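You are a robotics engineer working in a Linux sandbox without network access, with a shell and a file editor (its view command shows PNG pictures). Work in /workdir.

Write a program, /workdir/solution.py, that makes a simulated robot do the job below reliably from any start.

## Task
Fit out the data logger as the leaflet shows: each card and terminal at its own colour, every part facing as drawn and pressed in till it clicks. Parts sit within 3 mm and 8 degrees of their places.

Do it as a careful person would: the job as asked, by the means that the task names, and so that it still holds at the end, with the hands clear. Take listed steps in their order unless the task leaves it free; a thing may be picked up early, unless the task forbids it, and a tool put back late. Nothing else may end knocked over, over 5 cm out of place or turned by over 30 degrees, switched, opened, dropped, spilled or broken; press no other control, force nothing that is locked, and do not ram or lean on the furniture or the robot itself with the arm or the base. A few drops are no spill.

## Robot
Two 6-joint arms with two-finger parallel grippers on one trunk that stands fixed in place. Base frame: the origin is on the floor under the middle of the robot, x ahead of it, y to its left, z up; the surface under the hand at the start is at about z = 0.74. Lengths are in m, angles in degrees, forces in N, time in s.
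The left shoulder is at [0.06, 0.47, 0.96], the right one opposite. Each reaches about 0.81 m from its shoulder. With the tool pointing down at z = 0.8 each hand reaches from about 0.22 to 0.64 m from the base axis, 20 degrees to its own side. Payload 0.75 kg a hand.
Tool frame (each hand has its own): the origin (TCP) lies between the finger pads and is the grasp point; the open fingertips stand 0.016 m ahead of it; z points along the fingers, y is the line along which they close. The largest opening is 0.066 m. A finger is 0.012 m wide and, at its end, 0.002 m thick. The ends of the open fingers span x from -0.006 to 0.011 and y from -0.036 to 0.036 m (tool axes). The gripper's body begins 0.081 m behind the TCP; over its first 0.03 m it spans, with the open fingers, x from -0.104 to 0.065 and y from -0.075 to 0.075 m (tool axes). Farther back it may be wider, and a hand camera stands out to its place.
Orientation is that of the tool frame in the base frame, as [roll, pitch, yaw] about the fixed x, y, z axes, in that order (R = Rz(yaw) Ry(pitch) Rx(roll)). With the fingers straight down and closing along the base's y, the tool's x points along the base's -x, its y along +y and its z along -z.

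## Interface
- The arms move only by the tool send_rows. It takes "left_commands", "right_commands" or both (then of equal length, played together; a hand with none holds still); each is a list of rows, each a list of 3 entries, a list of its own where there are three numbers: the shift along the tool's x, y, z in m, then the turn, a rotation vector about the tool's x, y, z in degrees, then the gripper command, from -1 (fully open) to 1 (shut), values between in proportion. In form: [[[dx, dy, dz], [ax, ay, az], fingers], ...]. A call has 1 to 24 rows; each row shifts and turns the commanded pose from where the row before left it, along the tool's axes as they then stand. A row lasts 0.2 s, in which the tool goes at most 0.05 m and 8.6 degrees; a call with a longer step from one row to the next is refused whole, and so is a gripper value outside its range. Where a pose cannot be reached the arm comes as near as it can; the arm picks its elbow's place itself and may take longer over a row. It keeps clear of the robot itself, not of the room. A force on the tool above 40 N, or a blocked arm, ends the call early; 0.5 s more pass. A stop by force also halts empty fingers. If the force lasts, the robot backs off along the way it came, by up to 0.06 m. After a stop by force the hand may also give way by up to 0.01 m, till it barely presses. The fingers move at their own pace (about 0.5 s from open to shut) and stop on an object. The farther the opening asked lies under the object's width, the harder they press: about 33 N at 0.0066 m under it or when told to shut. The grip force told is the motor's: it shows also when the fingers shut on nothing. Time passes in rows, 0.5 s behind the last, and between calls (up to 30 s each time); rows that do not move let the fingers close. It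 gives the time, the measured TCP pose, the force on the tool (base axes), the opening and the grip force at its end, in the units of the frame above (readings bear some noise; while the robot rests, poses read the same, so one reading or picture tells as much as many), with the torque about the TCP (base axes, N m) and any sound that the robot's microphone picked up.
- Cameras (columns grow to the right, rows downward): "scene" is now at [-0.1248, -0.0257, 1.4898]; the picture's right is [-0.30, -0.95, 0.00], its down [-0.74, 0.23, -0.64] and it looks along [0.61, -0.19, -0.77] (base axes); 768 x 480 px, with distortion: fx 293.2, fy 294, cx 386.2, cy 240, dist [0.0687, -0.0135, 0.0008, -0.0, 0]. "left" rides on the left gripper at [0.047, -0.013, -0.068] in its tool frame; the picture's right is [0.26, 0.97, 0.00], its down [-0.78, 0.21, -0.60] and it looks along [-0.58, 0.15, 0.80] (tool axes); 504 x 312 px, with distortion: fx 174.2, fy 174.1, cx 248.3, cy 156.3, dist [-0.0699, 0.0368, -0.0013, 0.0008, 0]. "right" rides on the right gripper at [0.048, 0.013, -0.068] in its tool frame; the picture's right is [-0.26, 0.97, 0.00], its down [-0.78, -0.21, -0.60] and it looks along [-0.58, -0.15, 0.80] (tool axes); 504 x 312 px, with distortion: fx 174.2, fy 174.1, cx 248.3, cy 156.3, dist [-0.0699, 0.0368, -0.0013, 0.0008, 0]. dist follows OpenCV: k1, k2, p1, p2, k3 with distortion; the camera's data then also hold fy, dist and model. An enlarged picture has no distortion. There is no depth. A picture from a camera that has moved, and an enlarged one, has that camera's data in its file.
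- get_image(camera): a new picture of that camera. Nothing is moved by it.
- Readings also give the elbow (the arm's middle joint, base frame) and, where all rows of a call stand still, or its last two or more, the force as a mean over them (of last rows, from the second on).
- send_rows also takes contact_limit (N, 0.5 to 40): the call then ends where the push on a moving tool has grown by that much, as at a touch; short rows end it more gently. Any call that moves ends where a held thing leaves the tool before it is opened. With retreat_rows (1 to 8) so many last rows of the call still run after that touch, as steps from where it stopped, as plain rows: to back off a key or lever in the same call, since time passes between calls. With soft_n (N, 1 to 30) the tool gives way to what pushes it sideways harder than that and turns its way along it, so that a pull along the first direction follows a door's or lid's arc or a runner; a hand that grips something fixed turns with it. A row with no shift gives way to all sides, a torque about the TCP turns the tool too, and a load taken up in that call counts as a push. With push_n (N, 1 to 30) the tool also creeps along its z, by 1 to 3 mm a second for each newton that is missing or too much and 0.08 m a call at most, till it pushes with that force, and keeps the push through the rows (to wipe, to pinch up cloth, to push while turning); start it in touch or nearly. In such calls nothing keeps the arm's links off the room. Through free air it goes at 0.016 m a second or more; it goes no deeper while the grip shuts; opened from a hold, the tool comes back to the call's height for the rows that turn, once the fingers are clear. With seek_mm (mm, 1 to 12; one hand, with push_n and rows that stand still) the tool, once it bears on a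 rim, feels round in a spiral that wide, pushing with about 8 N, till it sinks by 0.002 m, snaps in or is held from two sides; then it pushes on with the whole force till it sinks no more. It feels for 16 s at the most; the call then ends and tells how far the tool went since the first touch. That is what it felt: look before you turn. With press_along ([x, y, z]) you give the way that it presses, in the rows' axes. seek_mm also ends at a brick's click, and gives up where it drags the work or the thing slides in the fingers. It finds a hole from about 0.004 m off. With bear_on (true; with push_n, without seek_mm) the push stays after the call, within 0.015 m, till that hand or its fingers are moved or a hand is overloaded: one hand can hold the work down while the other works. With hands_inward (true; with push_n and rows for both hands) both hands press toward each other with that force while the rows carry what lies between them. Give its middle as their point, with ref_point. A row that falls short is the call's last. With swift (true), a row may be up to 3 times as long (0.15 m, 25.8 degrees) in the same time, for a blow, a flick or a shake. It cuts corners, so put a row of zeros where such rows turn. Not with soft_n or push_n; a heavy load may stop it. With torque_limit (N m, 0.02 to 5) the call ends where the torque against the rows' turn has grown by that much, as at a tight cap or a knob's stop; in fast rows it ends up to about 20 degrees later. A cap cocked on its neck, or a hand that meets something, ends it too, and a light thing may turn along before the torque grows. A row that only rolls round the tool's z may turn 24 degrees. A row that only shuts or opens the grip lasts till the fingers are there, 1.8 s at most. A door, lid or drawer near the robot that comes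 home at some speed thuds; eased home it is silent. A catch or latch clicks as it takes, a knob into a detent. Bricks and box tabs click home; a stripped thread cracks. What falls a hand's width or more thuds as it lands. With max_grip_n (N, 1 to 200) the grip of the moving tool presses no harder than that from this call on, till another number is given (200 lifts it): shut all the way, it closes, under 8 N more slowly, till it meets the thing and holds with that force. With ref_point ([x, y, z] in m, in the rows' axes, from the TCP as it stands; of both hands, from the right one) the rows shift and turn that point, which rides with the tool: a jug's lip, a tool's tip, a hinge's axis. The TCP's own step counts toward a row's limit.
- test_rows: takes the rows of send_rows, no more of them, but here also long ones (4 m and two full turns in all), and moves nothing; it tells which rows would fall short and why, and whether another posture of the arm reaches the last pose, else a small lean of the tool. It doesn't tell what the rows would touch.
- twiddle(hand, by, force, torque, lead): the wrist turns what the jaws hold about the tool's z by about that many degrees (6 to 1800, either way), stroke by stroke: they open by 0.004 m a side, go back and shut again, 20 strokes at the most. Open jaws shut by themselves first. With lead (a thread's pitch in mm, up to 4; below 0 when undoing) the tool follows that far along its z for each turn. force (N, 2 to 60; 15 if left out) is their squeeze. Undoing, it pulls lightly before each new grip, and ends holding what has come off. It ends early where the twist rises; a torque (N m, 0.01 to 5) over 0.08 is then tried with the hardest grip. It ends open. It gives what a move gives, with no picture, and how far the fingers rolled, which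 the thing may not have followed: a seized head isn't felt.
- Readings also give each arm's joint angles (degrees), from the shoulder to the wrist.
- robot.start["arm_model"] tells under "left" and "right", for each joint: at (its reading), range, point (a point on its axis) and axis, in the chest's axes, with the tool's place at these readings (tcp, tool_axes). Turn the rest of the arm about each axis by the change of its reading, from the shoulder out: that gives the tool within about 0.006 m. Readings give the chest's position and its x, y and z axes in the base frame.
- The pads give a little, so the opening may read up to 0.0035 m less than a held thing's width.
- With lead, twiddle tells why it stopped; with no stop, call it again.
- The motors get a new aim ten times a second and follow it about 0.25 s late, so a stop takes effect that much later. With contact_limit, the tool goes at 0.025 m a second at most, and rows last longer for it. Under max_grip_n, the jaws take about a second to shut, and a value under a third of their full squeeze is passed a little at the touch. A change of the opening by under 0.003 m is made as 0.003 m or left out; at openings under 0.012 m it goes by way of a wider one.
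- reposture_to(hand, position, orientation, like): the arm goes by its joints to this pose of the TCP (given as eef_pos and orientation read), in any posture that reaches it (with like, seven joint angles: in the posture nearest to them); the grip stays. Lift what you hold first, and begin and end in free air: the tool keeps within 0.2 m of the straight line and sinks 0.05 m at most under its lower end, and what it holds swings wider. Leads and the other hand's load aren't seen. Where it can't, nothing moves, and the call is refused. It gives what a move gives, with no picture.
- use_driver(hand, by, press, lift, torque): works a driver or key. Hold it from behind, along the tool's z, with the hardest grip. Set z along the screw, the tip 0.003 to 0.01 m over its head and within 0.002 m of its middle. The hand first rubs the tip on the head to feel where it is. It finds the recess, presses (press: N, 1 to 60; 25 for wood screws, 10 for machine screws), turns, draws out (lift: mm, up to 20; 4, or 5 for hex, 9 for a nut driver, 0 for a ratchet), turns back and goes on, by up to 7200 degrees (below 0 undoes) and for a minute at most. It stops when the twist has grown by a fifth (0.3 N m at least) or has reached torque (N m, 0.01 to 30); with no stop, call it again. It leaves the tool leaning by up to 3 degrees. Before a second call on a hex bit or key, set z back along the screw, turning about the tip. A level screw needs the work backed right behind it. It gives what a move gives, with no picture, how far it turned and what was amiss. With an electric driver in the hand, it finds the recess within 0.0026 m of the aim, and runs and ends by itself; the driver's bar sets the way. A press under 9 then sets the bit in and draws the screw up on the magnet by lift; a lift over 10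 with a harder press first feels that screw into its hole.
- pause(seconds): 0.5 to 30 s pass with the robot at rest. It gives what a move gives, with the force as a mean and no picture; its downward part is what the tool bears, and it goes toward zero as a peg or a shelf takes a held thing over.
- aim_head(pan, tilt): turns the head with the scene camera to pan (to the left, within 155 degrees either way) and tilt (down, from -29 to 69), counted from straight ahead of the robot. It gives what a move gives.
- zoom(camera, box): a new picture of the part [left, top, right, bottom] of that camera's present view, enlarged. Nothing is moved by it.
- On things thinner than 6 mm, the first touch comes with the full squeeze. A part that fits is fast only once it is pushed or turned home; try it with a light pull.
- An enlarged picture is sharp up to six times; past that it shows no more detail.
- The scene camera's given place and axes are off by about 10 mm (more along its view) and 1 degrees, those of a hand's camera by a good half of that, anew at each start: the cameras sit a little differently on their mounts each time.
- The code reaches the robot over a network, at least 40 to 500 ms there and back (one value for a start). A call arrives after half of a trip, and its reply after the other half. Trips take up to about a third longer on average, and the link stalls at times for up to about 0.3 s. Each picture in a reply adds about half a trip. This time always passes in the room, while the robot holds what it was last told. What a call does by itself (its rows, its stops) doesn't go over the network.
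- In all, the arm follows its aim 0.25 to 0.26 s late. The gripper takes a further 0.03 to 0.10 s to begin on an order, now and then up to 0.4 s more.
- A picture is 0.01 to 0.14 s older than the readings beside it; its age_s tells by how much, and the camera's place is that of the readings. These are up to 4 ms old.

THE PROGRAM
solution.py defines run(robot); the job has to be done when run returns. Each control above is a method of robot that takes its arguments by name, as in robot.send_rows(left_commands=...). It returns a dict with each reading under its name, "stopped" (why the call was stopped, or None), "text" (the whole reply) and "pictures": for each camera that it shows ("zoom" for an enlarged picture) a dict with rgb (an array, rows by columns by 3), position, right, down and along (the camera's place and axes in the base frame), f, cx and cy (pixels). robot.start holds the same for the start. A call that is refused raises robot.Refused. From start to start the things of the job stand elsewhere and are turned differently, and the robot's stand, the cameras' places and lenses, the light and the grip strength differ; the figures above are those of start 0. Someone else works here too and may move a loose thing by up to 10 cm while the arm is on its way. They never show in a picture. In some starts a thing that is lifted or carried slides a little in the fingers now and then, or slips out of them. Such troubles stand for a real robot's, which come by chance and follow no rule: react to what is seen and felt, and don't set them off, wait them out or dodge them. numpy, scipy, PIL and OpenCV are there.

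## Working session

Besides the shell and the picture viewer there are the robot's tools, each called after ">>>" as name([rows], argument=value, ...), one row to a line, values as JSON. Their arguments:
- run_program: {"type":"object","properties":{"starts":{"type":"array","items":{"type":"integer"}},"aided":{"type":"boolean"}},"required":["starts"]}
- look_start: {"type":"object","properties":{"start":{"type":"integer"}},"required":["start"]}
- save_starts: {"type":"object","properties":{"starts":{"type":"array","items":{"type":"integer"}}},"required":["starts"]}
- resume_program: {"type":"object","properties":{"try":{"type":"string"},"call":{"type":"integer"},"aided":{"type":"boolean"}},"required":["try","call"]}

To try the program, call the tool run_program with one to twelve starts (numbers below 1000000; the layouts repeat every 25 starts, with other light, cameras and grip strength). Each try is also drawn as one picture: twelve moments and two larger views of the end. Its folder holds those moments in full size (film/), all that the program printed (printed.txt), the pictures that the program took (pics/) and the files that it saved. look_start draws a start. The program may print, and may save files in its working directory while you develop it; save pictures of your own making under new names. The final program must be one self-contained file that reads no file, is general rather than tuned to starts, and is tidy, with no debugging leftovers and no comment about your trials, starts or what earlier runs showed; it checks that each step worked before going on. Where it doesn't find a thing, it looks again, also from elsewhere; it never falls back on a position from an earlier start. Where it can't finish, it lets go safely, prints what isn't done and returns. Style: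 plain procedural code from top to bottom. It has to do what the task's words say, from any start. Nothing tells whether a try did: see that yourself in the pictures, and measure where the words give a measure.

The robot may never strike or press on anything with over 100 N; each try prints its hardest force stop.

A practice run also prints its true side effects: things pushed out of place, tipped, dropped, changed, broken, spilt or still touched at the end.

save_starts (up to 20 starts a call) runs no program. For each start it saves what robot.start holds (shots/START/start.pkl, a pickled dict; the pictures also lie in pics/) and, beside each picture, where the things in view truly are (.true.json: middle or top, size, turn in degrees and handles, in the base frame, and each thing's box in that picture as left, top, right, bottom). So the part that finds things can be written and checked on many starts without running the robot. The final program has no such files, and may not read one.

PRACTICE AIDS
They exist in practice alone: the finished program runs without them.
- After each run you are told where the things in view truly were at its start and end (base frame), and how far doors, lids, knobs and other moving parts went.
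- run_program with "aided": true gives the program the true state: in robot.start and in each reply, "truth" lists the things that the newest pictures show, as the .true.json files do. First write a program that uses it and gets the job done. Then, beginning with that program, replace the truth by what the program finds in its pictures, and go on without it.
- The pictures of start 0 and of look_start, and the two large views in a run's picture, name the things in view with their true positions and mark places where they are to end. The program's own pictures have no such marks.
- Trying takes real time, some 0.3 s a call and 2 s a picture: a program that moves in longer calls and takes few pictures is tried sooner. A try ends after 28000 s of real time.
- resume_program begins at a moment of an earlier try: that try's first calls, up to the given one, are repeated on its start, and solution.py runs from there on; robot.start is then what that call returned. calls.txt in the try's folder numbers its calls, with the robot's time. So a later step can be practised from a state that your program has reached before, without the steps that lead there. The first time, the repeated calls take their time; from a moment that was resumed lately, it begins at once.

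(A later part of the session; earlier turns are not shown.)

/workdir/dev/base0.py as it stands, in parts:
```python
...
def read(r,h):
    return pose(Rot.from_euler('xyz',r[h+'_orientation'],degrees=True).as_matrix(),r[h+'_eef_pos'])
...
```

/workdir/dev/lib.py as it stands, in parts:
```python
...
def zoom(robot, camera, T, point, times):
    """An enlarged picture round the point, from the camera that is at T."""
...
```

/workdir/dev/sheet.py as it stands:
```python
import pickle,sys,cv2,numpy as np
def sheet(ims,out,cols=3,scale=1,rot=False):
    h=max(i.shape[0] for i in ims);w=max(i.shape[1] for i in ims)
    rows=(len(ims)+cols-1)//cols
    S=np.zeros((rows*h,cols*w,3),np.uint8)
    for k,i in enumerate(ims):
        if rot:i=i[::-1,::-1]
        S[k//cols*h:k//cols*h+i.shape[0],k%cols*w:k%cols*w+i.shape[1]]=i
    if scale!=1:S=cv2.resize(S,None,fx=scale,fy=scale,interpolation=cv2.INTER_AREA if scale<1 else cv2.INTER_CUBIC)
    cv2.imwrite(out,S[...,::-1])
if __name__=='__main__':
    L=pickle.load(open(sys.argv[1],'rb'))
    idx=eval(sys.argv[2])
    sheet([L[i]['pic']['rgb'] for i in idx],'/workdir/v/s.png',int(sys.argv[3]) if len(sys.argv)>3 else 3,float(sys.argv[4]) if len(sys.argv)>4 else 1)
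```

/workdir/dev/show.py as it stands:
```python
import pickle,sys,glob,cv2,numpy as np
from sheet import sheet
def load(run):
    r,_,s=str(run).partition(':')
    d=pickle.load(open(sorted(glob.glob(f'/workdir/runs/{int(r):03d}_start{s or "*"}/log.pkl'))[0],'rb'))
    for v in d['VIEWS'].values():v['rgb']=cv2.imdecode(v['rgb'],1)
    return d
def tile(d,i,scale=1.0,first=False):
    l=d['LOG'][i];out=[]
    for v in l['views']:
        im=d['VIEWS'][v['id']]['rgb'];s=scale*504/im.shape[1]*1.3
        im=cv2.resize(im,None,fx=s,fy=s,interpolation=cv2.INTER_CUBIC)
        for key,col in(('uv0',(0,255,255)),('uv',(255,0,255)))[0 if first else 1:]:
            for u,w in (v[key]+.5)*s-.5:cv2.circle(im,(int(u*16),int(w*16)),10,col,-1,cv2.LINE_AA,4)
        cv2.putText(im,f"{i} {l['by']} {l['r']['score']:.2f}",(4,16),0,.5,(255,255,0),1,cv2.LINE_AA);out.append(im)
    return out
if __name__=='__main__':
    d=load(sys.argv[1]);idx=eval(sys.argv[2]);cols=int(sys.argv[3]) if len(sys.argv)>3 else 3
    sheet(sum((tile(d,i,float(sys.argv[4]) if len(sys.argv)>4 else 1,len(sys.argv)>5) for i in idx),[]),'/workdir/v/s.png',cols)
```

```bash
cd /workdir; awk '/-- call 482/,/-- call 614/' runs/039_start29/printed.txt | cut -c1-150 | sed -n 22,200p; grep -h "heard" runs/0[23]*/printed.txt | sed 's/.*heard/heard/' | sort | uniq -c
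```

```text
 [220] [221]  held [-1.8  0.1  0.5 -2.5 -1.7 -2.6] 0.74
  travel left [24. 55. 48. 49. 63. 91.] lift [-5.  0. -5.  0.] short 0.0
 [222]  bearings left [ 3.   2.   2.8 -0.5 -1.7  0.3] 0.54 prior [3.3 3.2 5.1 0.9 1.2 0.8]
 [223]  held [ 0.1  0.   0.  -0.   0.1  0. ] 0.62
 [224] [225]  held [ 0.5 -0.   0.2  0.5  3.  -0.5] 0.63
  misfit [ 3.4 30.7] [ 0.6  1.5 -0.3]
    sink [3. 8.] [-1.9 -1.3  8.6] [ 0.5  0.8 -0.6] [-1.7  1.1  1. ] [-0.1 -0.2 -0.9  0.4  0.1 -0.1]
    sink [3.2 0.4] [-2.1 -0.3  0.9] [ 0.3  1.  -0.9] [-5.2  2.3  1.6] [-0.  -0.5 -0.7  0.3 -0.3 -0. ]
    sink [ 1.4 -2.7] [-0.3 -0.6 -2.1] [ 0.4  0.9 -0.7] [-0.8 -0.3 -0.3] [-0.1 -0.9 -0.2  0.4 -0.4 -0.3]
 [226]  bearings left [-0.7  0.   0.  -0.1  0.2 -0.2] 0.52 prior [0.8 0.7 1.  0.3 0.3 0.3]
  chassis alone [ 0.   0.2  0.4  0.  -0.1  0.1]
 [227]  held [ 0.1  0.   0.  -0.   0.1  0. ] 0.59
 [228] [229]  held [ 1.6 -0.4 -0.9  0.9  6.6 -1.6] 0.69
  misfit [ 3.5 13.6] [-6.3  1.2  0.8]
    sink [ 2.7 -2.9] [1.2 0.9 1.3] [-3.3  0.9  0.9] [-2.   1.1 -1.3] [ 0.1 -1.  -1.1 -0.1  0.2  0. ]
    feel [2.6 2.5] [1.8 0.1 4.5] [-1.6  0.1  0.6] [-12.4   5.3   0.8] [ 0.2 -0.5 -0.9 -0.1  0.2 -0.2]
    feel [2.3 1.7] [1.6 0.1 2.6] [-0.7  0.1  0.5] [-7.8  4.8  3.2] [ 0.2 -0.4 -0.7 -0.   0.  -0.7]
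    feel [2.  0.8] [1.5 0.3 1.4] [-0.5  0.2  0.4] [-11.4   5.7   3. ] [ 0.3 -0.5 -0.4 -0.2 -0.2 -1. ]
    feel [ 2.3 -1.5] [ 1.8  0.2 -1.2] [-0.2  0.2  0.4] [1.9 0.5 4.4] [ 0.3 -0.7 -0.1 -0.1 -0.3 -1.3]
 [230]  bearings left [ 0.8  0.  -0.9  0.1 -0.1  0. ] 0.5 prior [1.  0.9 1.4 0.3 0.3 0.3]
  chassis alone [ 0.3  0.3  0.7 -0.  -0.1 -0.1]
 [231]  held [-0.1  0.  -0.3 -0.3  0.9  0.3] 0.67
 [232] [233]  held [ 0.7 -0.2 -1.1 -0.3  3.6 -0.2] 0.88
  misfit [0.8 3.1] [-3.9  0.7  0.1]
    slide 0.0 [-0.1 -0.1  2.5] [ 0.3 -0.2 -0.1] [ 9.9 -5.4 -3.7]
    slide 0 [-0.3 -0.1  4. ] [ 0.3 -0.3 -0.2] [ 7.9 -3.8 -3.9]
    slide 1.0 [-0.5 -0.3  6.9] [ 0.3 -0.1 -0.2] [ 2.2 -1.5 -4. ]
  slid 6.9 of 7.4 effort 0.2 [ 2.2 -1.5 -4. ] [-0.5 -0.3]
  glid 10 [-0.4 -0.1  7.5] [ 0.1  0.1 -0.3] 44.0
 [234]  bearings left [-0.3 -0.7 -0.6  0.1  0.1 -0. ] 0.51 prior [0.7 0.7 0.9 0.2 0.3 0.2]
  chassis alone [ 0.3  0.3  0.6  0.  -0.  -0. ]
 [235]  held [ 0.1  0.   0.  -0.   0.1  0. ] 0.82
 [236]  held [ 0.3 -0.  -0.1 -0.1  0.4 -0. ] 0.83
  misfit [ 0.9 17.4] [-3.2  0.5 -0.3]
    sink [2.5 3.8] [1.2 2.  5.5] [-1.3  0.1  0. ] [-7.8  4.3  0.4] [ 0.1 -0.8 -0.3  0.1 -0.2  0.2]
    sink [2.2 1.1] [1.  1.8 2. ] [-0.7  0.2  0.2] [-9.5  5.6  0. ] [ 0.3 -0.8 -0.4 -0.1 -0.3  0.2]
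    sink [ 2.3 -0.2] [ 1.4  1.4 -0.2] [-0.  -0.1  0.3] [-2.4  2.4  1. ] [ 0.2 -0.8 -0.4  0.3 -0.  -0. ]
    sink [ 2.4 -0.2] [ 1.3  1.4 -0. ] [0.1 0.1 0.5] [-8.8  4.   0. ] [ 0.3 -0.7 -0.5  0.5  0.1 -0.5]
    sink [ 2.2 -0.2] [ 1.2  1.4 -0. ] [0.1 0.1 0.4] [-8.8  5.   0.9] [ 0.4 -0.6 -0.5  0.6  0.  -0.7]
    sink [ 2.2 -0.4] [ 1.3  1.4 -0.2] [-0.2  0.3  0.2] [-9.   5.   0.2] [ 0.5 -0.8 -0.1  0.3 -0.3 -0.7]
    sink [ 2.2 -0.4] [ 1.5  1.4 -0.3] [-0.1  0.1  0.2] [-0.2  1.6  3.1] [ 0.6 -0.8 -0.1  0.3 -0.3 -0.7]
    sink [ 2.4 -0.5] [ 1.6  1.4 -0.4] [-0.1  0.   0.2] [1.3 0.7 4.2] [ 0.7 -0.6 -0.4  0.2 -0.1 -0.6]
    sink [ 2.4 -1. ] [ 1.4  1.4 -0.8] [-0.2  0.1  0.4] [1.9 1.3 5.2] [ 0.8 -0.6 -0.7 -0.   0.2 -0.6]
    sink [ 2.4 -0.9] [ 1.4  1.4 -0.7] [-0.2  0.1  0.4] [-1.   2.8  5.3] [ 1.  -0.5 -0.8 -0.1  0.3 -0.7]
    sink [ 1.9 -0.4] [ 1.1  1.3 -0.3] [0.1 0.  0.1] [-7.8  4.5  0.8] [ 1.  -0.6 -0.4  0.1  0.  -0.9]
    sink [ 1.9 -0.6] [ 1.3  1.3 -0.3] [ 0.2 -0.1 -0. ] [-9.6  6.   1.9] [ 1.1 -0.6 -0.2  0.3 -0.2 -0.9]
    sink [ 1.9 -0.7] [ 1.3  1.3 -0.4] [ 0.2 -0.1 -0. ] [4.3 0.9 2.6] [ 1.1 -0.6 -0.2  0.4 -0.1 -0.9]
    sink [ 1.8 -0.8] [ 1.1  1.4 -0.6] [-0.2  0.1  0.1] [4.  0.5 4.8] [ 1.3 -0.5 -0.6  0.   0.1 -0.6]
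    sink [ 1.9 -0.8] [ 1.2  1.3 -0.6] [-0.2  0.1  0.2] [-1.7  3.1  3.5] [ 1.4 -0.4 -0.6 -0.1  0.1 -0.6]
    sink [ 1.9 -1.2] [ 1.   1.4 -1.1] [0.  0.2 0.2] [-1.3  3.4  5.3] [ 1.5 -0.5 -0.6  0.   0.  -0.8]
    sink [ 1.8 -1.4] [ 1.   1.3 -1.3] [0.1 0.2 0.2] [-3.5  5.7  5.3] [ 1.5 -0.5 -0.4  0.1 -0.1 -1. ]
    sink [ 1.7 -1.3] [ 1.   1.3 -1.2] [0.1 0.2 0.1] [-9.7  7.7  2.5] [ 1.6 -0.6 -0.2  0.2 -0.3 -1.2]
    feel [1.7 3.6] [1.  1.3 3.7] [0.1 0.2 0.1] [-4.3  6.3  4.2] [ 1.7 -0.4 -0.2  0.3 -0.5 -1.4]
    feel [1.8 3.5] [1.  1.3 3.6] [0.1 0.2 0.1] [-7.3  8.8  6.3] [ 1.7 -0.2 -0.1  0.4 -0.6 -1.6]
    feel [1.8 3.4] [1.1 1.3 3.5] [0.1 0.2 0.1] [-5.3  8.5  8.7] [ 1.8 -0.2 -0.1  0.5 -0.6 -1.7]
    feel [1.8 3.4] [1.1 1.2 3.5] [0.1 0.2 0.1] [-12.2  12.1   8.2] [ 1.9 -0.2 -0.   0.6 -0.7 -1.9]
    feel [1.6 3.4] [1.  1.2 3.5] [ 0.1  0.2 -0. ] [-13.   10.9   7. ] [ 2.  -0.2  0.1  0.6 -0.8 -1.9]
    feel [1.6 3.4] [1.  1.2 3.5] [ 0.1  0.2 -0. ] [-7.1  9.   7.3] [ 2.1 -0.2  0.1  0.6 -0.9 -1.9]
    feel [1.6 3.4] [1.  1.2 3.5] [ 0.1  0.2 -0. ] [-10.8  11.7   7.4] [ 2.2 -0.1  0.1  0.7 -1.  -2. ]
    feel [ 1.6 -0.3] [ 1.   1.2 -0.2] [-0.  -0.2 -0. ] [-0.3  6.6  6.2] [ 2.2 -0.  -0.9  0.4 -0.1 -1.2]
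 [237]  bearings left [-0.1  0.  -0.5  0.1  0.1 -0. ] 0.5 prior [1.  1.  1.5 0.3 0.3 0.3]
 [238]  held [-0.   0.  -0.1 -0.   0.3  0. ] 0.84
 [239] [240]  held [ 0.3 -0.1 -0.6 -0.   1.7 -0.2] 0.88
  misfit [0.7 4.3] [-1.7  0.   0. ]
    slide 0.0 [-0.1  0.8  1. ] [0.2 0.2 0.2] [ 3.8 -1.7 -3.6]
    slide 1.8 [ 1.1 -0.7  9. ] [-0.2 -0.9 -0.1] [ 9.  -3.1 -2.2]
  slid 9.0 of 6.1 effort 0 [ 9.  -3.1 -2.2] [ 1.1 -0.7]
  glid 10 [-0.4 -0.3  8.4] [ 0.1  0.1 -0.3] 42.0
 [241]  bearings left [-0.5 -0.7 -0.4  0.1  0.   0.1] 0.49 prior [0.7 0.7 1.  0.3 0.3 0.2]
  chassis alone [ 0.2  0.2  0.5 -0.  -0.  -0. ]
 [242]  held [ 0.1  0.1 -0.  -0.2  0.2  0.3] 0.82
 [243]  held [ 0.2  0.1 -0.  -0.2  0.2  0.3] 0.83
  misfit [ 1.7 21.6] [-1.8 -0.5 -0.7]
    sink [2.7 0.7] [2.2 1.6 1.5] [-0.6 -0.2  0. ] [-10.5   5.   -0.2] [ 0.2 -1.   0.2  0.3 -0.6 -0.3]
    sink [1.  0.5] [ 1.  -0.1  1.2] [-0.5 -0.3 -0. ] [ 2.8 -1.7  0.6] [ 0.1 -0.9 -0.   0.1 -0.2  0. ]
    sink [ 1.3 -1.9] [ 0.3  1.  -1.8] [-0.   0.4  0.3] [-10.    5.4   0.7] [ 0.2 -0.8 -0.1  0.2 -0.3 -0.4]
 [244]  bearings left [ 0.1  0.1 -0.2 -0.1  0.1  0. ] 0.5 prior [0.7 0.6 0.9 0.2 0.3 0.2]
  chassis alone [ 0.2  0.3  0.7  0.  -0.1 -0. ]
 [245]  held [ 0.1 -0.   0.1 -0.1  0.1  0.1] 0.84
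 [246]  held [ 0.1 -0.   0.1 -0.1  0.3  0. ] 0.87
  misfit [ 0.7 13.8] [-0.   0.4  0.2]
    sink [0.5 3.4] [ 0.1 -0.4  3.5] [ 0.  -0.1  0.1] [ 4.9 -1.5  2.4] [ 0.1 -0.4 -0.6  0.2  0.  -0.3]
    sink [0.5 3.3] [ 0.2 -0.4  3.3] [ 0.  -0.2 -0.1] [0.3 0.6 2. ] [ 0.  -0.3 -0.4  0.3 -0.1 -0.3]
    sink [ 0.8 -1.3] [-0.1 -0.7 -1.2] [0.1 0.1 0.1] [-7.8  3.2  1.2] [-0.  -0.4 -0.4  0.3  0.  -0.5]
    sink [ 0.8 -1.4] [ 0.  -0.7 -1.3] [0.1 0.1 0.2] [-1.   0.2  1.8] [-0.1 -0.3 -0.6  0.4  0.3 -0.8]
    sink [ 0.8 -1.6] [-0.1 -0.7 -1.5] [0.1 0.2 0.2] [-2.1  0.6  1.9] [-0.1 -0.4 -0.4  0.5  0.2 -1. ]
    feel [0.6 3.2] [ 0.1 -0.5  3.3] [-0.   0.2  0.2] [ 2.6 -2.   1.3] [-0.1 -0.3 -0.4  0.4  0.  -1.2]
    feel [0.5 0.7] [ 0.1 -0.4  1.1] [-0.3  0.6  0.2] [-9.9  3.9  3.1] [-0.1 -0.6 -0.   0.  -0.3 -1.5]
    feel [ 1.  -1.8] [ 0.5 -0.3 -1.4] [-0.3  0.4  0.4] [ 5.  -1.4  5.2] [ 0.  -0.3 -0.8 -0.3  0.4 -1.4]
 [247]  bearings left [-0.2 -0.1 -0.6  0.1  0.  -0. ] 0.49 prior [0.7 0.7 0.9 0.2 0.3 0.2]
 [248]  held [ 0.1  0.1 -0.1 -0.2  0.5  0.3] 0.86
 [249]  held [ 0.4 -0.  -0.4 -0.3  1.3  0.2] 0.9
  misfit [0.9 2.9] [-1.6  0.5 -0.1]
    slide 0.0 [-0.3 -0.   0.1] [0.1 0.2 0.3] [16.3 -8.1 -6.5]
    slide 2.9 [-1.4  0.3  1.3] [0.4 0.4 0.2] [-5.6  1.1 -9.9]
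    slide 4.3 [-1.8 -0.1  2.1] [ 0.5  0.3 -0.1] [  7.6  -3.8 -10.2]
    slide 6.3 [-1.7 -1.5  4.8] [ 0.2  0.1 -0.1] [  5.7  -2.3 -11. ]
    slide 5.8 [-1.9 -1.4  4.9] [0.3 0.3 0. ] [  0.6  -1.5 -12.4]
    slide 8.6 [-1.4 -2.3  6.6] [-0.1  0.2  0.1] [  9.4  -5.3 -10.8]
    slide 9.4 [-1.5 -2.3  6.8] [0.  0.3 0.2] [  1.6  -2.4 -13.4]
  slid 6.8 of 7.8 effort 12.1 [  1.6  -2.4 -13.4] [-1.5 -2.3]
  glid 10 [-1.2 -0.1  0.5] [0.6 0.3 0. ] 41.0
 [250]  bearings left [-2.2  0.  -1.3 -0.3 -0.3  0.1] 0.37 prior [0.8 0.7 1.  0.3 0.3 0.3]
  chassis alone [ 0.2  0.1 -0.1  0.2  0.8  0.2]
 [251]  held [ 0.1 -0.   0.1 -0.1  0.2  0.2] 0.89
 [252]  held [ 0.1 -0.   0.2 -0.2  0.4  0.2] 0.9
  misfit [0.7 9.4] [-0.5  0.9  0.1]
    sink [1.9 0.7] [-1.8 -0.2  1.1] [-0.2  0.9  0.1] [-0.7 -0.4 -8.9] [-0.2 -2.7 -0.9  0.3  0.  -0.4]
    sink [1.9 0.9] [-1.8 -0.1  1.1] [-0.1  0.8  0.1] [ 2.7 -1.4 -8.5] [-0.1 -2.5 -0.8  0.2 -0.4 -0.7]
    sink [ 0.3 -1.6] [-0.1  0.3 -1.3] [ 0.2 -0.   0. ] [ 7.2 -2.9 -7.6] [-0.2 -2.1 -1.4  0.5  0.3 -0.5]
    feel [0.6 3.1] [0.1 0.5 3.3] [ 0.1  0.2 -0.2] [-16.4   9.7   1.2] [-0.2 -0.9 -0.4  0.6 -0.6 -0.7]
    feel [0.6 3.1] [0.1 0.5 3.3] [ 0.1  0.2 -0.2] [-10.7   7.6   2.9] [-0.1 -0.6 -0.4  0.6 -0.8 -0.8]
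    feel [0.7 3. ] [0.3 0.5 3.2] [ 0.1  0.2 -0.1] [-9.9  7.4  5.7] [-0.1 -0.4 -0.4  0.7 -0.9 -1. ]
    feel [0.6 2.9] [0.3 0.4 3.1] [ 0.1  0.2 -0.1] [-10.    6.6   6.4] [-0.1 -0.4 -0.4  0.7 -0.9 -1. ]
    feel [1.9 0.4] [1.8 0.3 0.6] [-0.2  0.   0. ] [-2.3  3.1  4.8] [ 0.  -0.5 -0.8  0.3 -0.2 -0.6]
 [253]  bearings left [ 1.8 -0.5  0.7  0.1 -0.4 -0.4] 0.5 prior [0.7 0.7 1.  0.3 0.3 0.3]
 [254]  held [ 0.   0.   0.  -0.3  0.5  0.5] 0.84
 [255]  held [ 0.  -0.   0.1 -0.5  0.9  0.6] 0.9
  misfit [1.1 3.3] [-1.1  0.4 -0.3]
    sink [1.2 3.4] [ 0.8 -0.1  4.4] [-0.8  0.4 -0.3] [-13.8   8.4   4.5] [ 0.2 -0.6 -0.2 -0.1 -0.8 -0.6]
    sink [1.3 3.1] [ 1.2 -0.   4. ] [-0.7  0.2 -0.1] [-7.9  6.7 10.5] [ 0.3 -0.2 -0.8 -0.6 -0.3 -0.3]
  sunk to [1.3 3.1] [-7.9  6.7 10.5]
    slide 0.0 [-0.3  0.1  0.2] [-0.4  0.   0. ] [ 4.5 -1.8  7.7]
    slide 3.2 [-0.2 -0.1  0. ] [-0.2  0.3  0.2] [-5.2  2.6  8.2]
    slide 6.0 [-0.2 -0.1 -0. ] [0.  0.3 0.2] [-5.7  2.4 10.3]
    slide 9.0 [-0.2 -0.1 -0.1] [-0.2  0.2  0.2] [-5.   1.9 13.2]
    slide 11.9 [-0.1 -0.2 -0.3] [-0.1  0.1  0.2] [-2.2  0.7 16.9]
    slide 14.6 [-0.1 -0.2 -0.3] [0.  0.2 0.5] [-7.6  2.8 18.3]
    slide 17.6 [-0.1  0.  -0.4] [-0.1  0.2  0.5] [ 4.  -1.4 23.3]
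    slide 20.5 [-0.1 -0.1 -0.5] [0.1 0.3 0.5] [-8.5  4.3 22.7]
  slid -0.5 of -11.1 effort 23.3 [-8.5  4.3 22.7] [-0.1 -0.1]
  glid 35 [-1.3  0.3 35.3] [-0.1 -0.2 -0.3] 40.0
  travel left [ -0. -19. 116.  -2.  84.  -5.] lift [0. 0. 0. 0.] short 0.0
-- call 614 cpu 106
      4 heard pop
    365 heard snap
```

```bash
cd /workdir/dev; python3 -c "
from show import load
d=load('39:29')
for i in range(244,256):print(i,d['LOG'][i]['by'],d['VIEWS'][d['LOG'][i]['views'][0]['id']]['call'])
"; sed -n 572,592p ../runs/039_start29/calls.txt; cd ..; cp solution.py old/solution_039.py; cat > solution.py <<'E'
import time
def run(robot):
    print({k:v for k,v in robot.start.items() if k in('heard','t','left_force')})
    for k in range(4):
        t=time.process_time()
        r=robot.zoom(camera='left',box=[100,50,400,250])
        print(list(r), r['text'][:600])
        while time.process_time()-t<0.5:pass
    r=robot.pause(seconds=0.5)
    print(r['text'][-600:])
E
```

```text
244 take_bearings 566
245 see_held 567
246 see_held 567
247 take_bearings 576
248 see_held 577
249 see_held 577
250 take_bearings 588
251 see_held 589
252 see_held 589
253 take_bearings 598
254 see_held 599
255 see_held 599
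572 764.6 s send_rows
573 765.7 s send_rows
574 766.8 s send_rows
575 768.0 s send_rows
576 768.2 s zoom
577 768.9 s zoom
578 770.6 s send_rows
579 772.3 s send_rows
580 775.5 s send_rows
581 776.6 s send_rows
582 779.8 s send_rows
583 781.0 s send_rows
584 784.2 s send_rows
585 785.3 s send_rows
586 787.6 s send_rows
587 789.4 s send_rows
588 789.6 s zoom
589 790.4 s zoom
590 791.9 s send_rows
591 793.0 s send_rows
592 794.2 s send_rows
```

>>> resume_program(try="039_start29", call=575)

```text
start 29: the program ran to its end; ended at 772 s after 5 calls; force stops 0; side effects: logger bar is still touched; picture: runs/040_start29/film.png
truly, at the start (base frame, m): power card middle [0.543, 0.187, 0.785], turned -90.0 degrees; processor card middle [0.543, 0.267, 0.785], turned -90.0 degrees; input card middle [0.543, 0.147, 0.785], turned -90.0 degrees; memory card middle [0.543, 0.227, 0.785], turned -90.0 degrees; card retainer middle [0.595, -0.227, 0.753], turned -38.0 degrees; radio module middle [0.392, 0.099, 0.764], turned 160.0 degrees; two way terminal middle [0.448, -0.211, 0.754], turned -112.0 degrees; three way terminal middle [0.418, -0.129, 0.754], turned 57.0 degrees; four way terminal middle [0.431, -0.265, 0.754], turned -175.0 degrees; logger chassis middle [0.543, 0.005, 0.793], turned -90.0 degrees; logger assembly jig middle [0.535, 0.005, 0.755], turned -90.0 degrees; red work t-shirt middle [0.527, -0.462, 0.784], its own corners (two of the hem, then the upper outer ends) [[0.434, -0.47, 0.743], [0.537, -0.444, 0.742], [0.446, -0.587, 0.752], [0.459, -0.403, 0.741]], the middle of its top edge [0.636, -0.493, 0.744], 12% lying open
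truly, at the end (base frame, m): power card middle [0.564, 0.066, 0.807], turned -90.0 degrees; processor card middle [0.564, 0.038, 0.807], turned -90.0 degrees; input card middle [0.564, 0.009, 0.807], turned -90.0 degrees; memory card middle [0.564, -0.019, 0.808], turned -90.0 degrees; card retainer middle [0.588, 0.024, 0.836], turned 90.0 degrees; radio module middle [0.392, 0.099, 0.764], turned 160.0 degrees; two way terminal middle [0.449, -0.212, 0.754], turned -112.0 degrees; three way terminal middle [0.418, -0.129, 0.754], turned 56.0 degrees; four way terminal middle [0.431, -0.266, 0.754], turned -175.0 degrees; logger chassis middle [0.544, 0.004, 0.793], turned -90.0 degrees; logger assembly jig middle [0.535, 0.005, 0.755], turned -90.0 degrees; data logger leaflet middle [0.806, -0.034, 0.873], turned -90.0 degrees; red work t-shirt middle [0.527, -0.462, 0.784], its own corners (two of the hem, then the upper outer ends) [[0.434, -0.47, 0.743], [0.537, -0.444, 0.742], [0.446, -0.587, 0.752], [0.459, -0.403, 0.741]], the middle of its top edge [0.636, -0.493, 0.744], 12% lying open
{'t': 768.0, 'left_force': [4.7, -1.7, 4.6]}
['stopped', 'text', '1.51 times; it has an f, cx and cy of its own', 'pictures'] 1.51 times; it has an f, cx and cy of its own
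['stopped', 'text', '1.51 times; it has an f, cx and cy of its own', 'pictures'] 1.51 times; it has an f, cx and cy of its own
['stopped', 'text', '1.51 times; it has an f, cx and cy of its own', 'pictures'] 1.51 times; it has an f, cx and cy of its own
['stopped', 'text', '1.51 times; it has an f, cx and cy of its own', 'pictures'] 1.51 times; it has an f, cx and cy of its own
left_grasp_force: 32.0
left_joint angles: [27.0, 59.1, 0.0, 41.8, 33.9, 63.4, 99.6]
left_elbow: [0.3161, 0.3389, 1.0631]
right_eef_pos: [0.2862, -0.4851, 1.0349]
right_orientation: [-175.9, -1.6, -178.3]
right_force: [-0.1, -0.4, 0.7]
right_mean force: [0.01, 0.26, 0.08]
right_torque: [0.03, 0.01, 0.0]
right_gripper_width: 0.0229
right_grasp_force: 0.0
right_joint angles: [-0.2, -24.0, 0.0, 118.6, -4.1, 86.9, -1.8]
right_elbow: [-0.0079, -0.4698, 1.2579]
chest position: [-0.0002, 0.0002, 0.9598]
chest axes: [[1.0, 0.0, 0.0001], [0.0, 1.0, 0.0], [-0.0001, 0.0, 1.0]]
head pan, tilt: [-3.1, 47.9]
```

```bash
cd /workdir/dev; python3 - <<'E'
from show import load
d=load('39:29')
rows=[(j[3],j[-1]) for j in d['JOINTS'] if 573<=j[3]<=575]
open('/workdir/solution.py','w').write('''
ROWS=%r
def show(r):
    print([l for l in r['text'].split('\\n') if not l.startswith(('right_','chest','head pan','left_joint','left_elbow','left_orient','left_grip','left_grasp','left_torque'))])
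def run(robot):
    show(robot.start)
    for c,rows in ROWS:
        print(c);show(robot.send_rows(left_commands=rows))
    show(robot.pause(seconds=0.5))
    show(robot.pause(seconds=2))
'''%rows)
E
```

```text
(no output)
```

>>> resume_program(try="039_start29", call=572)

```text
start 29: the program ran to its end; ended at 772 s after 5 calls; force stops 0; side effects: logger bar is still touched; picture: runs/041_start29/film.png
truly, at the start (base frame, m): power card middle [0.543, 0.187, 0.785], turned -90.0 degrees; processor card middle [0.543, 0.267, 0.785], turned -90.0 degrees; input card middle [0.543, 0.147, 0.785], turned -90.0 degrees; memory card middle [0.543, 0.227, 0.785], turned -90.0 degrees; card retainer middle [0.595, -0.227, 0.753], turned -38.0 degrees; radio module middle [0.392, 0.099, 0.764], turned 160.0 degrees; two way terminal middle [0.448, -0.211, 0.754], turned -112.0 degrees; three way terminal middle [0.418, -0.129, 0.754], turned 57.0 degrees; four way terminal middle [0.431, -0.265, 0.754], turned -175.0 degrees; logger chassis middle [0.543, 0.005, 0.793], turned -90.0 degrees; logger assembly jig middle [0.535, 0.005, 0.755], turned -90.0 degrees; red work t-shirt middle [0.527, -0.462, 0.784], its own corners (two of the hem, then the upper outer ends) [[0.434, -0.47, 0.743], [0.537, -0.444, 0.742], [0.446, -0.587, 0.752], [0.459, -0.403, 0.741]], the middle of its top edge [0.636, -0.493, 0.744], 12% lying open
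truly, at the end (base frame, m): power card middle [0.564, 0.066, 0.807], turned -90.0 degrees; processor card middle [0.564, 0.038, 0.807], turned -90.0 degrees; input card middle [0.564, 0.009, 0.807], turned -90.0 degrees; memory card middle [0.564, -0.019, 0.808], turned -90.0 degrees; card retainer middle [0.588, 0.024, 0.836], turned 90.0 degrees; radio module middle [0.392, 0.099, 0.764], turned 160.0 degrees; two way terminal middle [0.449, -0.212, 0.754], turned -112.0 degrees; three way terminal middle [0.418, -0.129, 0.754], turned 56.0 degrees; four way terminal middle [0.431, -0.266, 0.754], turned -175.0 degrees; logger chassis middle [0.544, 0.004, 0.793], turned -90.0 degrees; logger assembly jig middle [0.535, 0.005, 0.755], turned -90.0 degrees; data logger leaflet middle [0.806, -0.034, 0.873], turned -90.0 degrees; red work t-shirt middle [0.527, -0.462, 0.784], its own corners (two of the hem, then the upper outer ends) [[0.434, -0.47, 0.743], [0.537, -0.444, 0.742], [0.446, -0.587, 0.752], [0.459, -0.403, 0.741]], the middle of its top edge [0.636, -0.493, 0.744], 12% lying open
['t: 764.6', 'left_eef_pos: [0.5868, 0.0893, 0.8496]', 'left_force: [-1.1, 0.6, 0.9]', "left joints allow a turn about the tool's z of: [270.0, -70.0]"]
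573
['t: 765.7', 'left_eef_pos: [0.5867, 0.0894, 0.8493]', 'left_force: [2.5, -2.5, 2.2]', "left joints allow a turn about the tool's z of: [270.0, -70.0]"]
574
['t: 766.8', 'left_eef_pos: [0.587, 0.0897, 0.8468]', 'left_force: [-9.1, 4.2, 2.2]', "left joints allow a turn about the tool's z of: [270.0, -70.0]"]
575
['t: 767.9', 'left_eef_pos: [0.5871, 0.0898, 0.8443]', 'left_force: [4.8, -1.7, 5.6]', "left joints allow a turn about the tool's z of: [270.0, -70.0]"]
['t: 769.2', 'left_eef_pos: [0.587, 0.0895, 0.8439]', 'left_force: [3.7, -3.0, 4.0]', 'left_mean force: [4.7, -2.53, 4.49]', 'heard: snap']
['t: 771.9', 'left_eef_pos: [0.5871, 0.0894, 0.8439]', 'left_force: [3.9, -1.4, 3.3]', 'left_mean force: [4.27, -2.24, 4.57]']
```

```bash
cd /workdir; python3 - <<'E'
s=open('solution.py').read()
s=s.replace("    show(robot.pause(seconds=0.5))\n","    import time;time.sleep(2)\n    show(robot.pause(seconds=0.5))\n")
open('solution.py','w').write(s)
E
```

```text
(no output)
```

>>> resume_program(try="039_start29", call=572)

```text
start 29: the program ran to its end; ended at 774 s after 5 calls; force stops 0; side effects: logger bar is still touched; picture: runs/042_start29/film.png
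truly, at the start (base frame, m): power card middle [0.543, 0.187, 0.785], turned -90.0 degrees; processor card middle [0.543, 0.267, 0.785], turned -90.0 degrees; input card middle [0.543, 0.147, 0.785], turned -90.0 degrees; memory card middle [0.543, 0.227, 0.785], turned -90.0 degrees; card retainer middle [0.595, -0.227, 0.753], turned -38.0 degrees; radio module middle [0.392, 0.099, 0.764], turned 160.0 degrees; two way terminal middle [0.448, -0.211, 0.754], turned -112.0 degrees; three way terminal middle [0.418, -0.129, 0.754], turned 57.0 degrees; four way terminal middle [0.431, -0.265, 0.754], turned -175.0 degrees; logger chassis middle [0.543, 0.005, 0.793], turned -90.0 degrees; logger assembly jig middle [0.535, 0.005, 0.755], turned -90.0 degrees; red work t-shirt middle [0.527, -0.462, 0.784], its own corners (two of the hem, then the upper outer ends) [[0.434, -0.47, 0.743], [0.537, -0.444, 0.742], [0.446, -0.587, 0.752], [0.459, -0.403, 0.741]], the middle of its top edge [0.636, -0.493, 0.744], 12% lying open
truly, at the end (base frame, m): power card middle [0.564, 0.066, 0.807], turned -90.0 degrees; processor card middle [0.564, 0.038, 0.807], turned -90.0 degrees; input card middle [0.564, 0.009, 0.807], turned -90.0 degrees; memory card middle [0.564, -0.019, 0.808], turned -90.0 degrees; card retainer middle [0.588, 0.024, 0.836], turned 90.0 degrees; radio module middle [0.392, 0.099, 0.764], turned 160.0 degrees; two way terminal middle [0.449, -0.212, 0.754], turned -112.0 degrees; three way terminal middle [0.418, -0.129, 0.754], turned 56.0 degrees; four way terminal middle [0.431, -0.266, 0.754], turned -175.0 degrees; logger chassis middle [0.544, 0.004, 0.793], turned -90.0 degrees; logger assembly jig middle [0.535, 0.005, 0.755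], turned -90.0 degrees; data logger leaflet middle [0.806, -0.034, 0.873], turned -90.0 degrees; red work t-shirt middle [0.527, -0.462, 0.784], its own corners (two of the hem, then the upper outer ends) [[0.434, -0.47, 0.743], [0.537, -0.444, 0.742], [0.446, -0.587, 0.752], [0.459, -0.403, 0.741]], the middle of its top edge [0.636, -0.493, 0.744], 12% lying open
['t: 764.6', 'left_eef_pos: [0.5868, 0.0893, 0.8496]', 'left_force: [-1.1, 0.6, 0.9]', "left joints allow a turn about the tool's z of: [270.0, -70.0]"]
573
['t: 765.7', 'left_eef_pos: [0.5867, 0.0894, 0.8493]', 'left_force: [2.5, -2.5, 2.2]', "left joints allow a turn about the tool's z of: [270.0, -70.0]"]
574
['t: 766.8', 'left_eef_pos: [0.587, 0.0897, 0.8468]', 'left_force: [-9.1, 4.2, 2.2]', "left joints allow a turn about the tool's z of: [270.0, -70.0]"]
575
['t: 767.9', 'left_eef_pos: [0.5871, 0.0898, 0.8443]', 'left_force: [4.8, -1.7, 5.6]', "left joints allow a turn about the tool's z of: [270.0, -70.0]"]
['t: 771.2', 'left_eef_pos: [0.5871, 0.0894, 0.8439]', 'left_force: [3.4, -2.9, 3.9]', 'left_mean force: [4.28, -2.31, 4.77]', 'heard: snap']
['t: 773.9', 'left_eef_pos: [0.5871, 0.0894, 0.8439]', 'left_force: [3.4, -1.1, 3.1]', 'left_mean force: [3.83, -2.06, 4.53]']
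```

```bash
cd /workdir; python3 - <<'E'
s=open('solution.py').read()
s=s.replace("    import time;time.sleep(2)\n","    import time\n    for k in range(2):\n        r=robot.zoom(camera='left',box=[100,50,400,250]);print(list(r),r['text']);time.sleep(0.6)\n")
open('solution.py','w').write(s)
E
```

```text
(no output)
```

>>> resume_program(try="039_start29", call=572)

```text
start 29: the program ran to its end; ended at 774 s after 7 calls; force stops 0; side effects: logger bar is still touched; picture: runs/043_start29/film.png
truly, at the start (base frame, m): power card middle [0.543, 0.187, 0.785], turned -90.0 degrees; processor card middle [0.543, 0.267, 0.785], turned -90.0 degrees; input card middle [0.543, 0.147, 0.785], turned -90.0 degrees; memory card middle [0.543, 0.227, 0.785], turned -90.0 degrees; card retainer middle [0.595, -0.227, 0.753], turned -38.0 degrees; radio module middle [0.392, 0.099, 0.764], turned 160.0 degrees; two way terminal middle [0.448, -0.211, 0.754], turned -112.0 degrees; three way terminal middle [0.418, -0.129, 0.754], turned 57.0 degrees; four way terminal middle [0.431, -0.265, 0.754], turned -175.0 degrees; logger chassis middle [0.543, 0.005, 0.793], turned -90.0 degrees; logger assembly jig middle [0.535, 0.005, 0.755], turned -90.0 degrees; red work t-shirt middle [0.527, -0.462, 0.784], its own corners (two of the hem, then the upper outer ends) [[0.434, -0.47, 0.743], [0.537, -0.444, 0.742], [0.446, -0.587, 0.752], [0.459, -0.403, 0.741]], the middle of its top edge [0.636, -0.493, 0.744], 12% lying open
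truly, at the end (base frame, m): power card middle [0.564, 0.066, 0.807], turned -90.0 degrees; processor card middle [0.564, 0.038, 0.807], turned -90.0 degrees; input card middle [0.564, 0.009, 0.807], turned -90.0 degrees; memory card middle [0.564, -0.019, 0.808], turned -90.0 degrees; card retainer middle [0.588, 0.024, 0.836], turned 90.0 degrees; radio module middle [0.392, 0.099, 0.764], turned 160.0 degrees; two way terminal middle [0.449, -0.212, 0.754], turned -112.0 degrees; three way terminal middle [0.418, -0.129, 0.754], turned 56.0 degrees; four way terminal middle [0.431, -0.266, 0.754], turned -175.0 degrees; logger chassis middle [0.544, 0.004, 0.793], turned -90.0 degrees; logger assembly jig middle [0.535, 0.005, 0.755], turned -90.0 degrees; data logger leaflet middle [0.806, -0.034, 0.873], turned -90.0 degrees; red work t-shirt middle [0.527, -0.462, 0.784], its own corners (two of the hem, then the upper outer ends) [[0.434, -0.47, 0.743], [0.537, -0.444, 0.742], [0.446, -0.587, 0.752], [0.459, -0.403, 0.741]], the middle of its top edge [0.636, -0.493, 0.744], 12% lying open
['t: 764.6', 'left_eef_pos: [0.5868, 0.0893, 0.8496]', 'left_force: [-1.1, 0.6, 0.9]', "left joints allow a turn about the tool's z of: [270.0, -70.0]"]
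573
['t: 765.7', 'left_eef_pos: [0.5867, 0.0894, 0.8493]', 'left_force: [2.5, -2.5, 2.2]', "left joints allow a turn about the tool's z of: [270.0, -70.0]"]
574
['t: 766.8', 'left_eef_pos: [0.587, 0.0897, 0.8468]', 'left_force: [-9.1, 4.2, 2.2]', "left joints allow a turn about the tool's z of: [270.0, -70.0]"]
575
['t: 767.9', 'left_eef_pos: [0.5871, 0.0898, 0.8443]', 'left_force: [4.8, -1.7, 5.6]', "left joints allow a turn about the tool's z of: [270.0, -70.0]"]
['stopped', 'text', '1.51 times; it has an f, cx and cy of its own', 'pictures'] 1.51 times; it has an f, cx and cy of its own
['stopped', 'text', '1.51 times; it has an f, cx and cy of its own', 'pictures'] 1.51 times; it has an f, cx and cy of its own
['t: 771.0', 'left_eef_pos: [0.5871, 0.0894, 0.8439]', 'left_force: [4.5, -2.2, 3.9]', 'left_mean force: [4.41, -2.41, 4.62]']
['t: 773.7', 'left_eef_pos: [0.5871, 0.0894, 0.8439]', 'left_force: [4.4, -1.6, 5.3]', 'left_mean force: [4.05, -1.91, 4.45]']
```

```bash
cd /workdir; cp old/solution_039.py solution.py; awk '/-- call 816/,/-- call 978/' runs/039_start29/printed.txt | cut -c1-150 | sed -n 14,260p | grep -v "chassis alone" | awk '/    (sink|feel)/{last=$0; n++; next} {if(n){print last " (" n ")"; n=0}; print}'
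```

```text
    sink [ 0.1 -0.9] [ 0.1 -0.  -0.9] [0.  0.1 0.1] [-8.4  4.1  2.5] [-0.  -0.7 -0.4  0.3 -0.2 -0. ] (4)
  at grip [ 0.1 -0.  -0.9] [0.  0.1 0.1]
  gripped 13.3 of 14
    slide 0.0 [-0.8  0.1  0.2] [ 0.4  0.1 -0.1] [ 5.5 -3.2 -6.7]
    slide 2.7 [-0.9  0.2  0.3] [ 0.7 -0.2 -0.3] [10.9 -4.4 -7.6]
    slide 5.7 [-0.7 -0.7  1.7] [ 0.3 -0.3 -0.1] [ 11.5  -5.2 -11.2]
    slide 6.7 [-1.1 -0.7  1.9] [ 0.4  0.1 -0.1] [  1.3  -0.7 -11.6]
    slide 9.5 [-0.2 -3.1  6.6] [-0.3 -0.6 -0.2] [ 16.   -7.2 -10.8]
    slide 6.4 [-0.8 -2.4  5.5] [ 0.1 -0.4 -0.3] [ 15.5  -7.8 -12.1]
    slide 9.9 [-1.  -3.4  8.1] [-0.2 -0.3 -0.2] [  3.9  -1.9 -12.1]
    slide 9.6 [-1.5 -3.4  8.9] [-0.2 -0.1 -0.3] [  2.6  -1.3 -12.7]
    slide 11.5 [-1.7 -6.  14.2] [-0.4 -0.1 -0.3] [ -0.7  -1.3 -12.5]
  slid 14.2 of 10.2 effort 7.6 [ -0.7  -1.3 -12.5] [-1.7 -6. ]
  heard pop
  glid 15 [ 0.4  1.5 13.3] [ 0.3 -0.2 -0.1] 37.0
 [273]  held [ 0.1 -0.   0.1 -0.   0.2  0. ] 0.12
 [274] [275]  held [-1.2 -1.1  1.8 -0.3  2.7 -3.3] 0.65
  travel left [25. 57. 43. 43. 66. 95.] lift [0. 0. 0. 0.] short 0.0
 [276]  bearings left [-0.3  0.2 -0.5 -0.2 -0.   0. ] 0.52 prior [1.4 1.3 2.1 0.4 0.4 0.4]
 [277]  held [-0.  -0.  -0.  -0.   0.  -0.1] 0.63
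 [278] [279]  held [ 0.4 -0.1 -0.3  0.3  2.2 -0.6] 0.68
  misfit [ 2.1 34.3] [-2.2  0.6  0.6]
    sink [ 1.4 -1.7] [-0.7 -1.1 -1.6] [ 0.1 -0.3  0.1] [ 3.5 -1.6  1. ] [ 0.1 -0.6 -0.4  0.2 -0.  -0. ] (4)
 [280]  bearings left [-0.3 -0.3 -0.9 -0.1  0.  -0. ] 0.53 prior [0.8 0.7 1.  0.3 0.3 0.3]
 [281]  held [ 0.1  0.2 -0.2 -0.8  0.8  0.8] 0.62
 [282] [283]  held [ 0.   0.1 -0.2 -0.8  1.5  0.9] 0.76
  misfit [ 3.5 14.7] [-1.3 -0.3 -1.2]
    feel [0.7 6.9] [ 0.1 -0.6  7.1] [-0.2 -0.   0.2] [-2.1 -0.9  7.5] [-0.4  0.2 -0.4 -1.   0.7  0.4] (19)
 [284]  bearings left [-0.2  0.1 -0.4 -0.1 -0.1 -0. ] 0.52 prior [0.8 0.8 1.1 0.3 0.3 0.3]
 [285] [286]  held [ 0.2  0.2 -0.2 -0.8  1.8  1. ] 0.79
 [287] [288]  held [ 0.2  0.2 -0.2 -0.8  2.1  1. ] 0.78
  misfit [ 3.2 10.8] [-1.9 -0.1 -1.2]
    slide 0.0 [-0.1 -0.   2. ] [ 0.3  0.1 -0.1] [ 4.5 -1.4 -3. ]
    slide 0.5 [ 0.4 -0.3  6.2] [ 0.2 -0.2 -0. ] [ 9.5 -4.6 -3.2]
  slid 6.2 of 3.5 effort 0 [ 9.5 -4.6 -3.2] [ 0.4 -0.3]
  glid 10 [-0.5  0.2  9.5] [-0.  -0.1 -0.2] 42.0
 [289]  bearings left [ 0.2 -0.6 -0.7 -0.  -0.   0.1] 0.53 prior [0.7 0.7 0.9 0.2 0.3 0.2]
 [290]  held [ 0.1  0.  -0.1 -0.2  0.4  0.2] 0.72
 [291] [292]  held [ 0.2 -0.   0.  -0.1  2.1  0. ] 0.76
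  misfit [ 3.4 21.3] [-2.9 -0.4 -1.5]
    sink [ 2.4 -2.5] [ 0.4  2.3 -2.1] [-0.3  0.2  0. ] [-6.3  3.1  0.7] [ 0.3 -0.4 -0.8 -0.  -0.2  0.2] (2)
 [293]  bearings left [-0.7 -0.1 -0.6  0.1  0.1 -0.1] 0.52 prior [0.7 0.7 1.  0.3 0.3 0.3]
 [294]  held [ 0.1  0.   0.   0.1  0.1 -0.1] 0.79
 [295] [296]  held [ 0.   0.1  0.3  0.4  2.  -0.4] 0.83
  misfit [ 2.7 12.6] [-2.4  0.1  0.6]
    feel [ 1.6 -0.3] [ 1.4  0.5 -0.1] [ 0.2 -0.3 -0.1] [-5.1  3.6  4.1] [ 0.5 -0.5  0.   0.1 -0.4 -0.6] (7)
 [297]  bearings left [-0.2 -0.6 -1.  -0.1  0.1 -0. ] 0.52 prior [0.9 0.8 1.2 0.3 0.3 0.3]
 [298]  held [ 0.   0.  -0.1 -0.2  0.6  0.3] 0.78
 [299] [300]  held [ 0.1 -0.  -0.  -0.1  3.   0. ] 0.87
  misfit [1.2 4. ] [-2.8 -0.3 -0.3]
    slide 0.0 [-0.5  0.4  1.9] [0.2 0.2 0.1] [ 4.5 -3.3 -3.1]
    slide 0.6 [-0.  -0.1  4.3] [ 0.2  0.1 -0.1] [ 0.6 -0.8 -3.4]
    slide 0.4 [ 0.5 -0.4  6. ] [ 0.1 -0.1 -0.1] [ 0.6  0.  -4.2]
  slid 6.0 of 5.9 effort 1.2 [ 0.6  0.  -4.2] [ 0.5 -0.4]
  glid 10 [ 0.4 -0.1 10.7] [-0.1 -0.4 -0.3] 36.0
 [301]  bearings left [-0.6 -0.6 -0.5 -0.  -0.  -0.1] 0.49 prior [0.7 0.7 0.9 0.2 0.3 0.2]
 [302]  held [-0.  -0.   0.   0.  -0.1 -0.1] 0.82
 [303]  held [-0.1  0.   0.1  0.1  0.1 -0.1] 0.82
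  misfit [ 2.4 21.1] [-2.4 -0.9 -0.7]
    sink [ 1.2 -2.2] [-0.7  0.5 -1.8] [-0.3  0.1  0.3] [-8.7  4.4  0.2] [ 0.  -0.1 -1.7  0.   0.5  0.2] (2)
 [304]  bearings left [-0.1 -0.1 -0.9  0.1  0.   0. ] 0.52 prior [0.7 0.7 0.9 0.2 0.3 0.2]
 [305]  held [ 0.  -0.   0.   0.   0.1 -0. ] 0.83
 [306]  held [-0.1  0.   0.2  0.1  0.9 -0.2] 0.84
  misfit [ 1.2 14.5] [-0.4  0.   0.3]
    feel [1.  0.4] [ 0.5 -0.9  0.5] [-0.1  0.5 -0. ] [-10.8   5.3   4.1] [-0.2 -0.6  0.2 -0.2 -0.6 -0.7] (10)
 [307]  bearings left [-0.2 -0.3 -0.2  0.   0.   0. ] 0.5 prior [0.9 0.8 1.2 0.3 0.3 0.3]
 [308]  held [ 0.1  0.1 -0.  -0.4  0.3  0.3] 0.78
 [309]  held [ 0.3  0.  -0.2 -0.2  1.3  0.2] 0.88
  misfit [1.3 4.2] [-1.4  0.6 -0.5]
    slide 0.0 [-0.6  0.2  1. ] [ 0.1 -0.1  0.1] [14.3 -7.5 -2.3]
    slide 1.7 [ 0.3 -1.   7. ] [-0.1 -0.3 -0.2] [ 2.  -0.7 -3.1]
  slid 7.0 of 7.0 effort 0 [ 2.  -0.7 -3.1] [ 0.3 -1. ]
  glid 10 [0.4 0.4 9.9] [ 0.2 -0.4 -0.2] 31.0
 [310]  bearings left [-0.3 -0.6 -0.9 -0.   0.  -0.1] 0.5 prior [0.8 0.8 1.1 0.3 0.3 0.3]
 [311]  held [-0.1 -0.   0.   0.1 -0.1 -0.1] 0.84
 [312]  held [-0.3  0.1  0.3  0.3  0.  -0.2] 0.84
  misfit [ 2.  19.4] [-0.9 -0.1 -0.7]
    feel [ 0.5 -0.5] [ 0.5  0.1 -0.4] [ 0.1  0.1 -0. ] [-13.5   8.4   3.7] [ 0.1  0.1 -1.4  0.   0.2 -0.7] (8)
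 [313]  bearings left [ 0.2 -0.  -1.2  0.   0.2 -0.1] 0.5 prior [0.7 0.7 1.  0.3 0.3 0.2]
 [314]  held [ 0.   0.1 -0.1 -0.2  0.5  0.4] 0.83
 [315] [316]  held [ 0.1  0.1 -0.1 -0.2  1.9  0.4] 0.88
  misfit [1.6 4. ] [-1.9 -0.1 -0.5]
    slide 0.0 [ 0.7 -0.3  7.2] [ 0.1 -0.2 -0.2] [-6.4  3.2 -1.8]
  slid 7.2 of 6.1 effort 0 [-6.4  3.2 -1.8] [ 0.7 -0.3]
  glid 10 [-0.6  0.4  6.3] [ 0.2  0.2 -0.3] 27.0
 [317]  bearings left [-0.6 -0.6 -0.9  0.   0.1 -0.1] 0.49 prior [0.8 0.8 1.1 0.3 0.3 0.3]
 [318]  held [ 0.  -0.   0.   0.1 -0.  -0.1] 0.83
 [319]  held [-0.2  0.   0.3  0.2  0.4 -0.1] 0.84
  misfit [ 2.6 18.1] [-1.2 -0.3 -0.8]
    feel [1.1 0.4] [0.8 0.  0.7] [ 0.2  0.3 -0.3] [-6.1  2.1  0.2] [ 0.2  0.1 -2.  -0.1  1.1  0.5] (10)
 [320]  bearings left [-0.3  0.  -0.6 -0.1  0.1 -0. ] 0.49 prior [0.9 0.9 1.2 0.3 0.3 0.3]
 [321]  held [ 0.1  0.1 -0.1 -0.5  0.8  0.6] 0.69
 [322] [323]  held [ 0.4 -0.  -0.1 -0.2  4.2  0.3] 0.86
  misfit [1.6 4.1] [-4.   0.2 -0.8]
    slide 0.0 [0.5 0.  2.7] [-0.  -0.2 -0.2] [ 0.  -0.5 -1. ]
    slide 0 [0.5 0.1 2.9] [-0.  -0.2 -0.1] [ 4.5 -2.1 -1.7]
    slide 2.7 [0.3 0.1 2.9] [-0.  -0.2 -0.1] [12.2 -6.7 -1.2]
    slide 5.7 [1.9 0.4 5.4] [-0.4 -0.5  0.4] [13.5 -6.8 -1.7]
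  slid 5.4 of 5.8 effort 5.5 [13.5 -6.8 -1.7] [1.9 0.4]
  glid 10 [-1.7 -0.3  8.8] [ 0.2  0.2 -0.4] 28.0
 [324]  bearings left [-0.1 -0.6 -0.8  0.   0.1 -0.1] 0.5 prior [0.9 0.9 1.2 0.3 0.3 0.3]
 [325]  held [-0.1 -0.   0.   0.1 -0.2 -0.2] 0.82
 [326]  held [-0.5  0.1  0.4  0.3 -0.3 -0.2] 0.84
  misfit [ 0.6 18.2] [-3.9 -0.  -0.4]
  glid 10 [-1.   0.2  4.9] [ 0.1  0.3 -0.2] 27.0
    sink [  0.9 178.8] [  0.7  -0.6 178.8] [-0.2  0.2 -0.4] [-9.7  6.2  7. ] [ 0.2  0.4 -1.1 -0.2  0.1  0.2] (6)
  glid 35 [-2.6  1.7 15.6] [0.9 1.5 0.2] 19.0
  travel left [ -0. -20. 116.  -2.  84.  -5.] lift [0. 0. 0. 0.] short 0.0
-- call 978 cpu 126
```

```bash
cd /workdir/dev; python3 show.py 39:29 "[296,297,300,309,316,323]" 2 1.0
```

```text
(no output)
```

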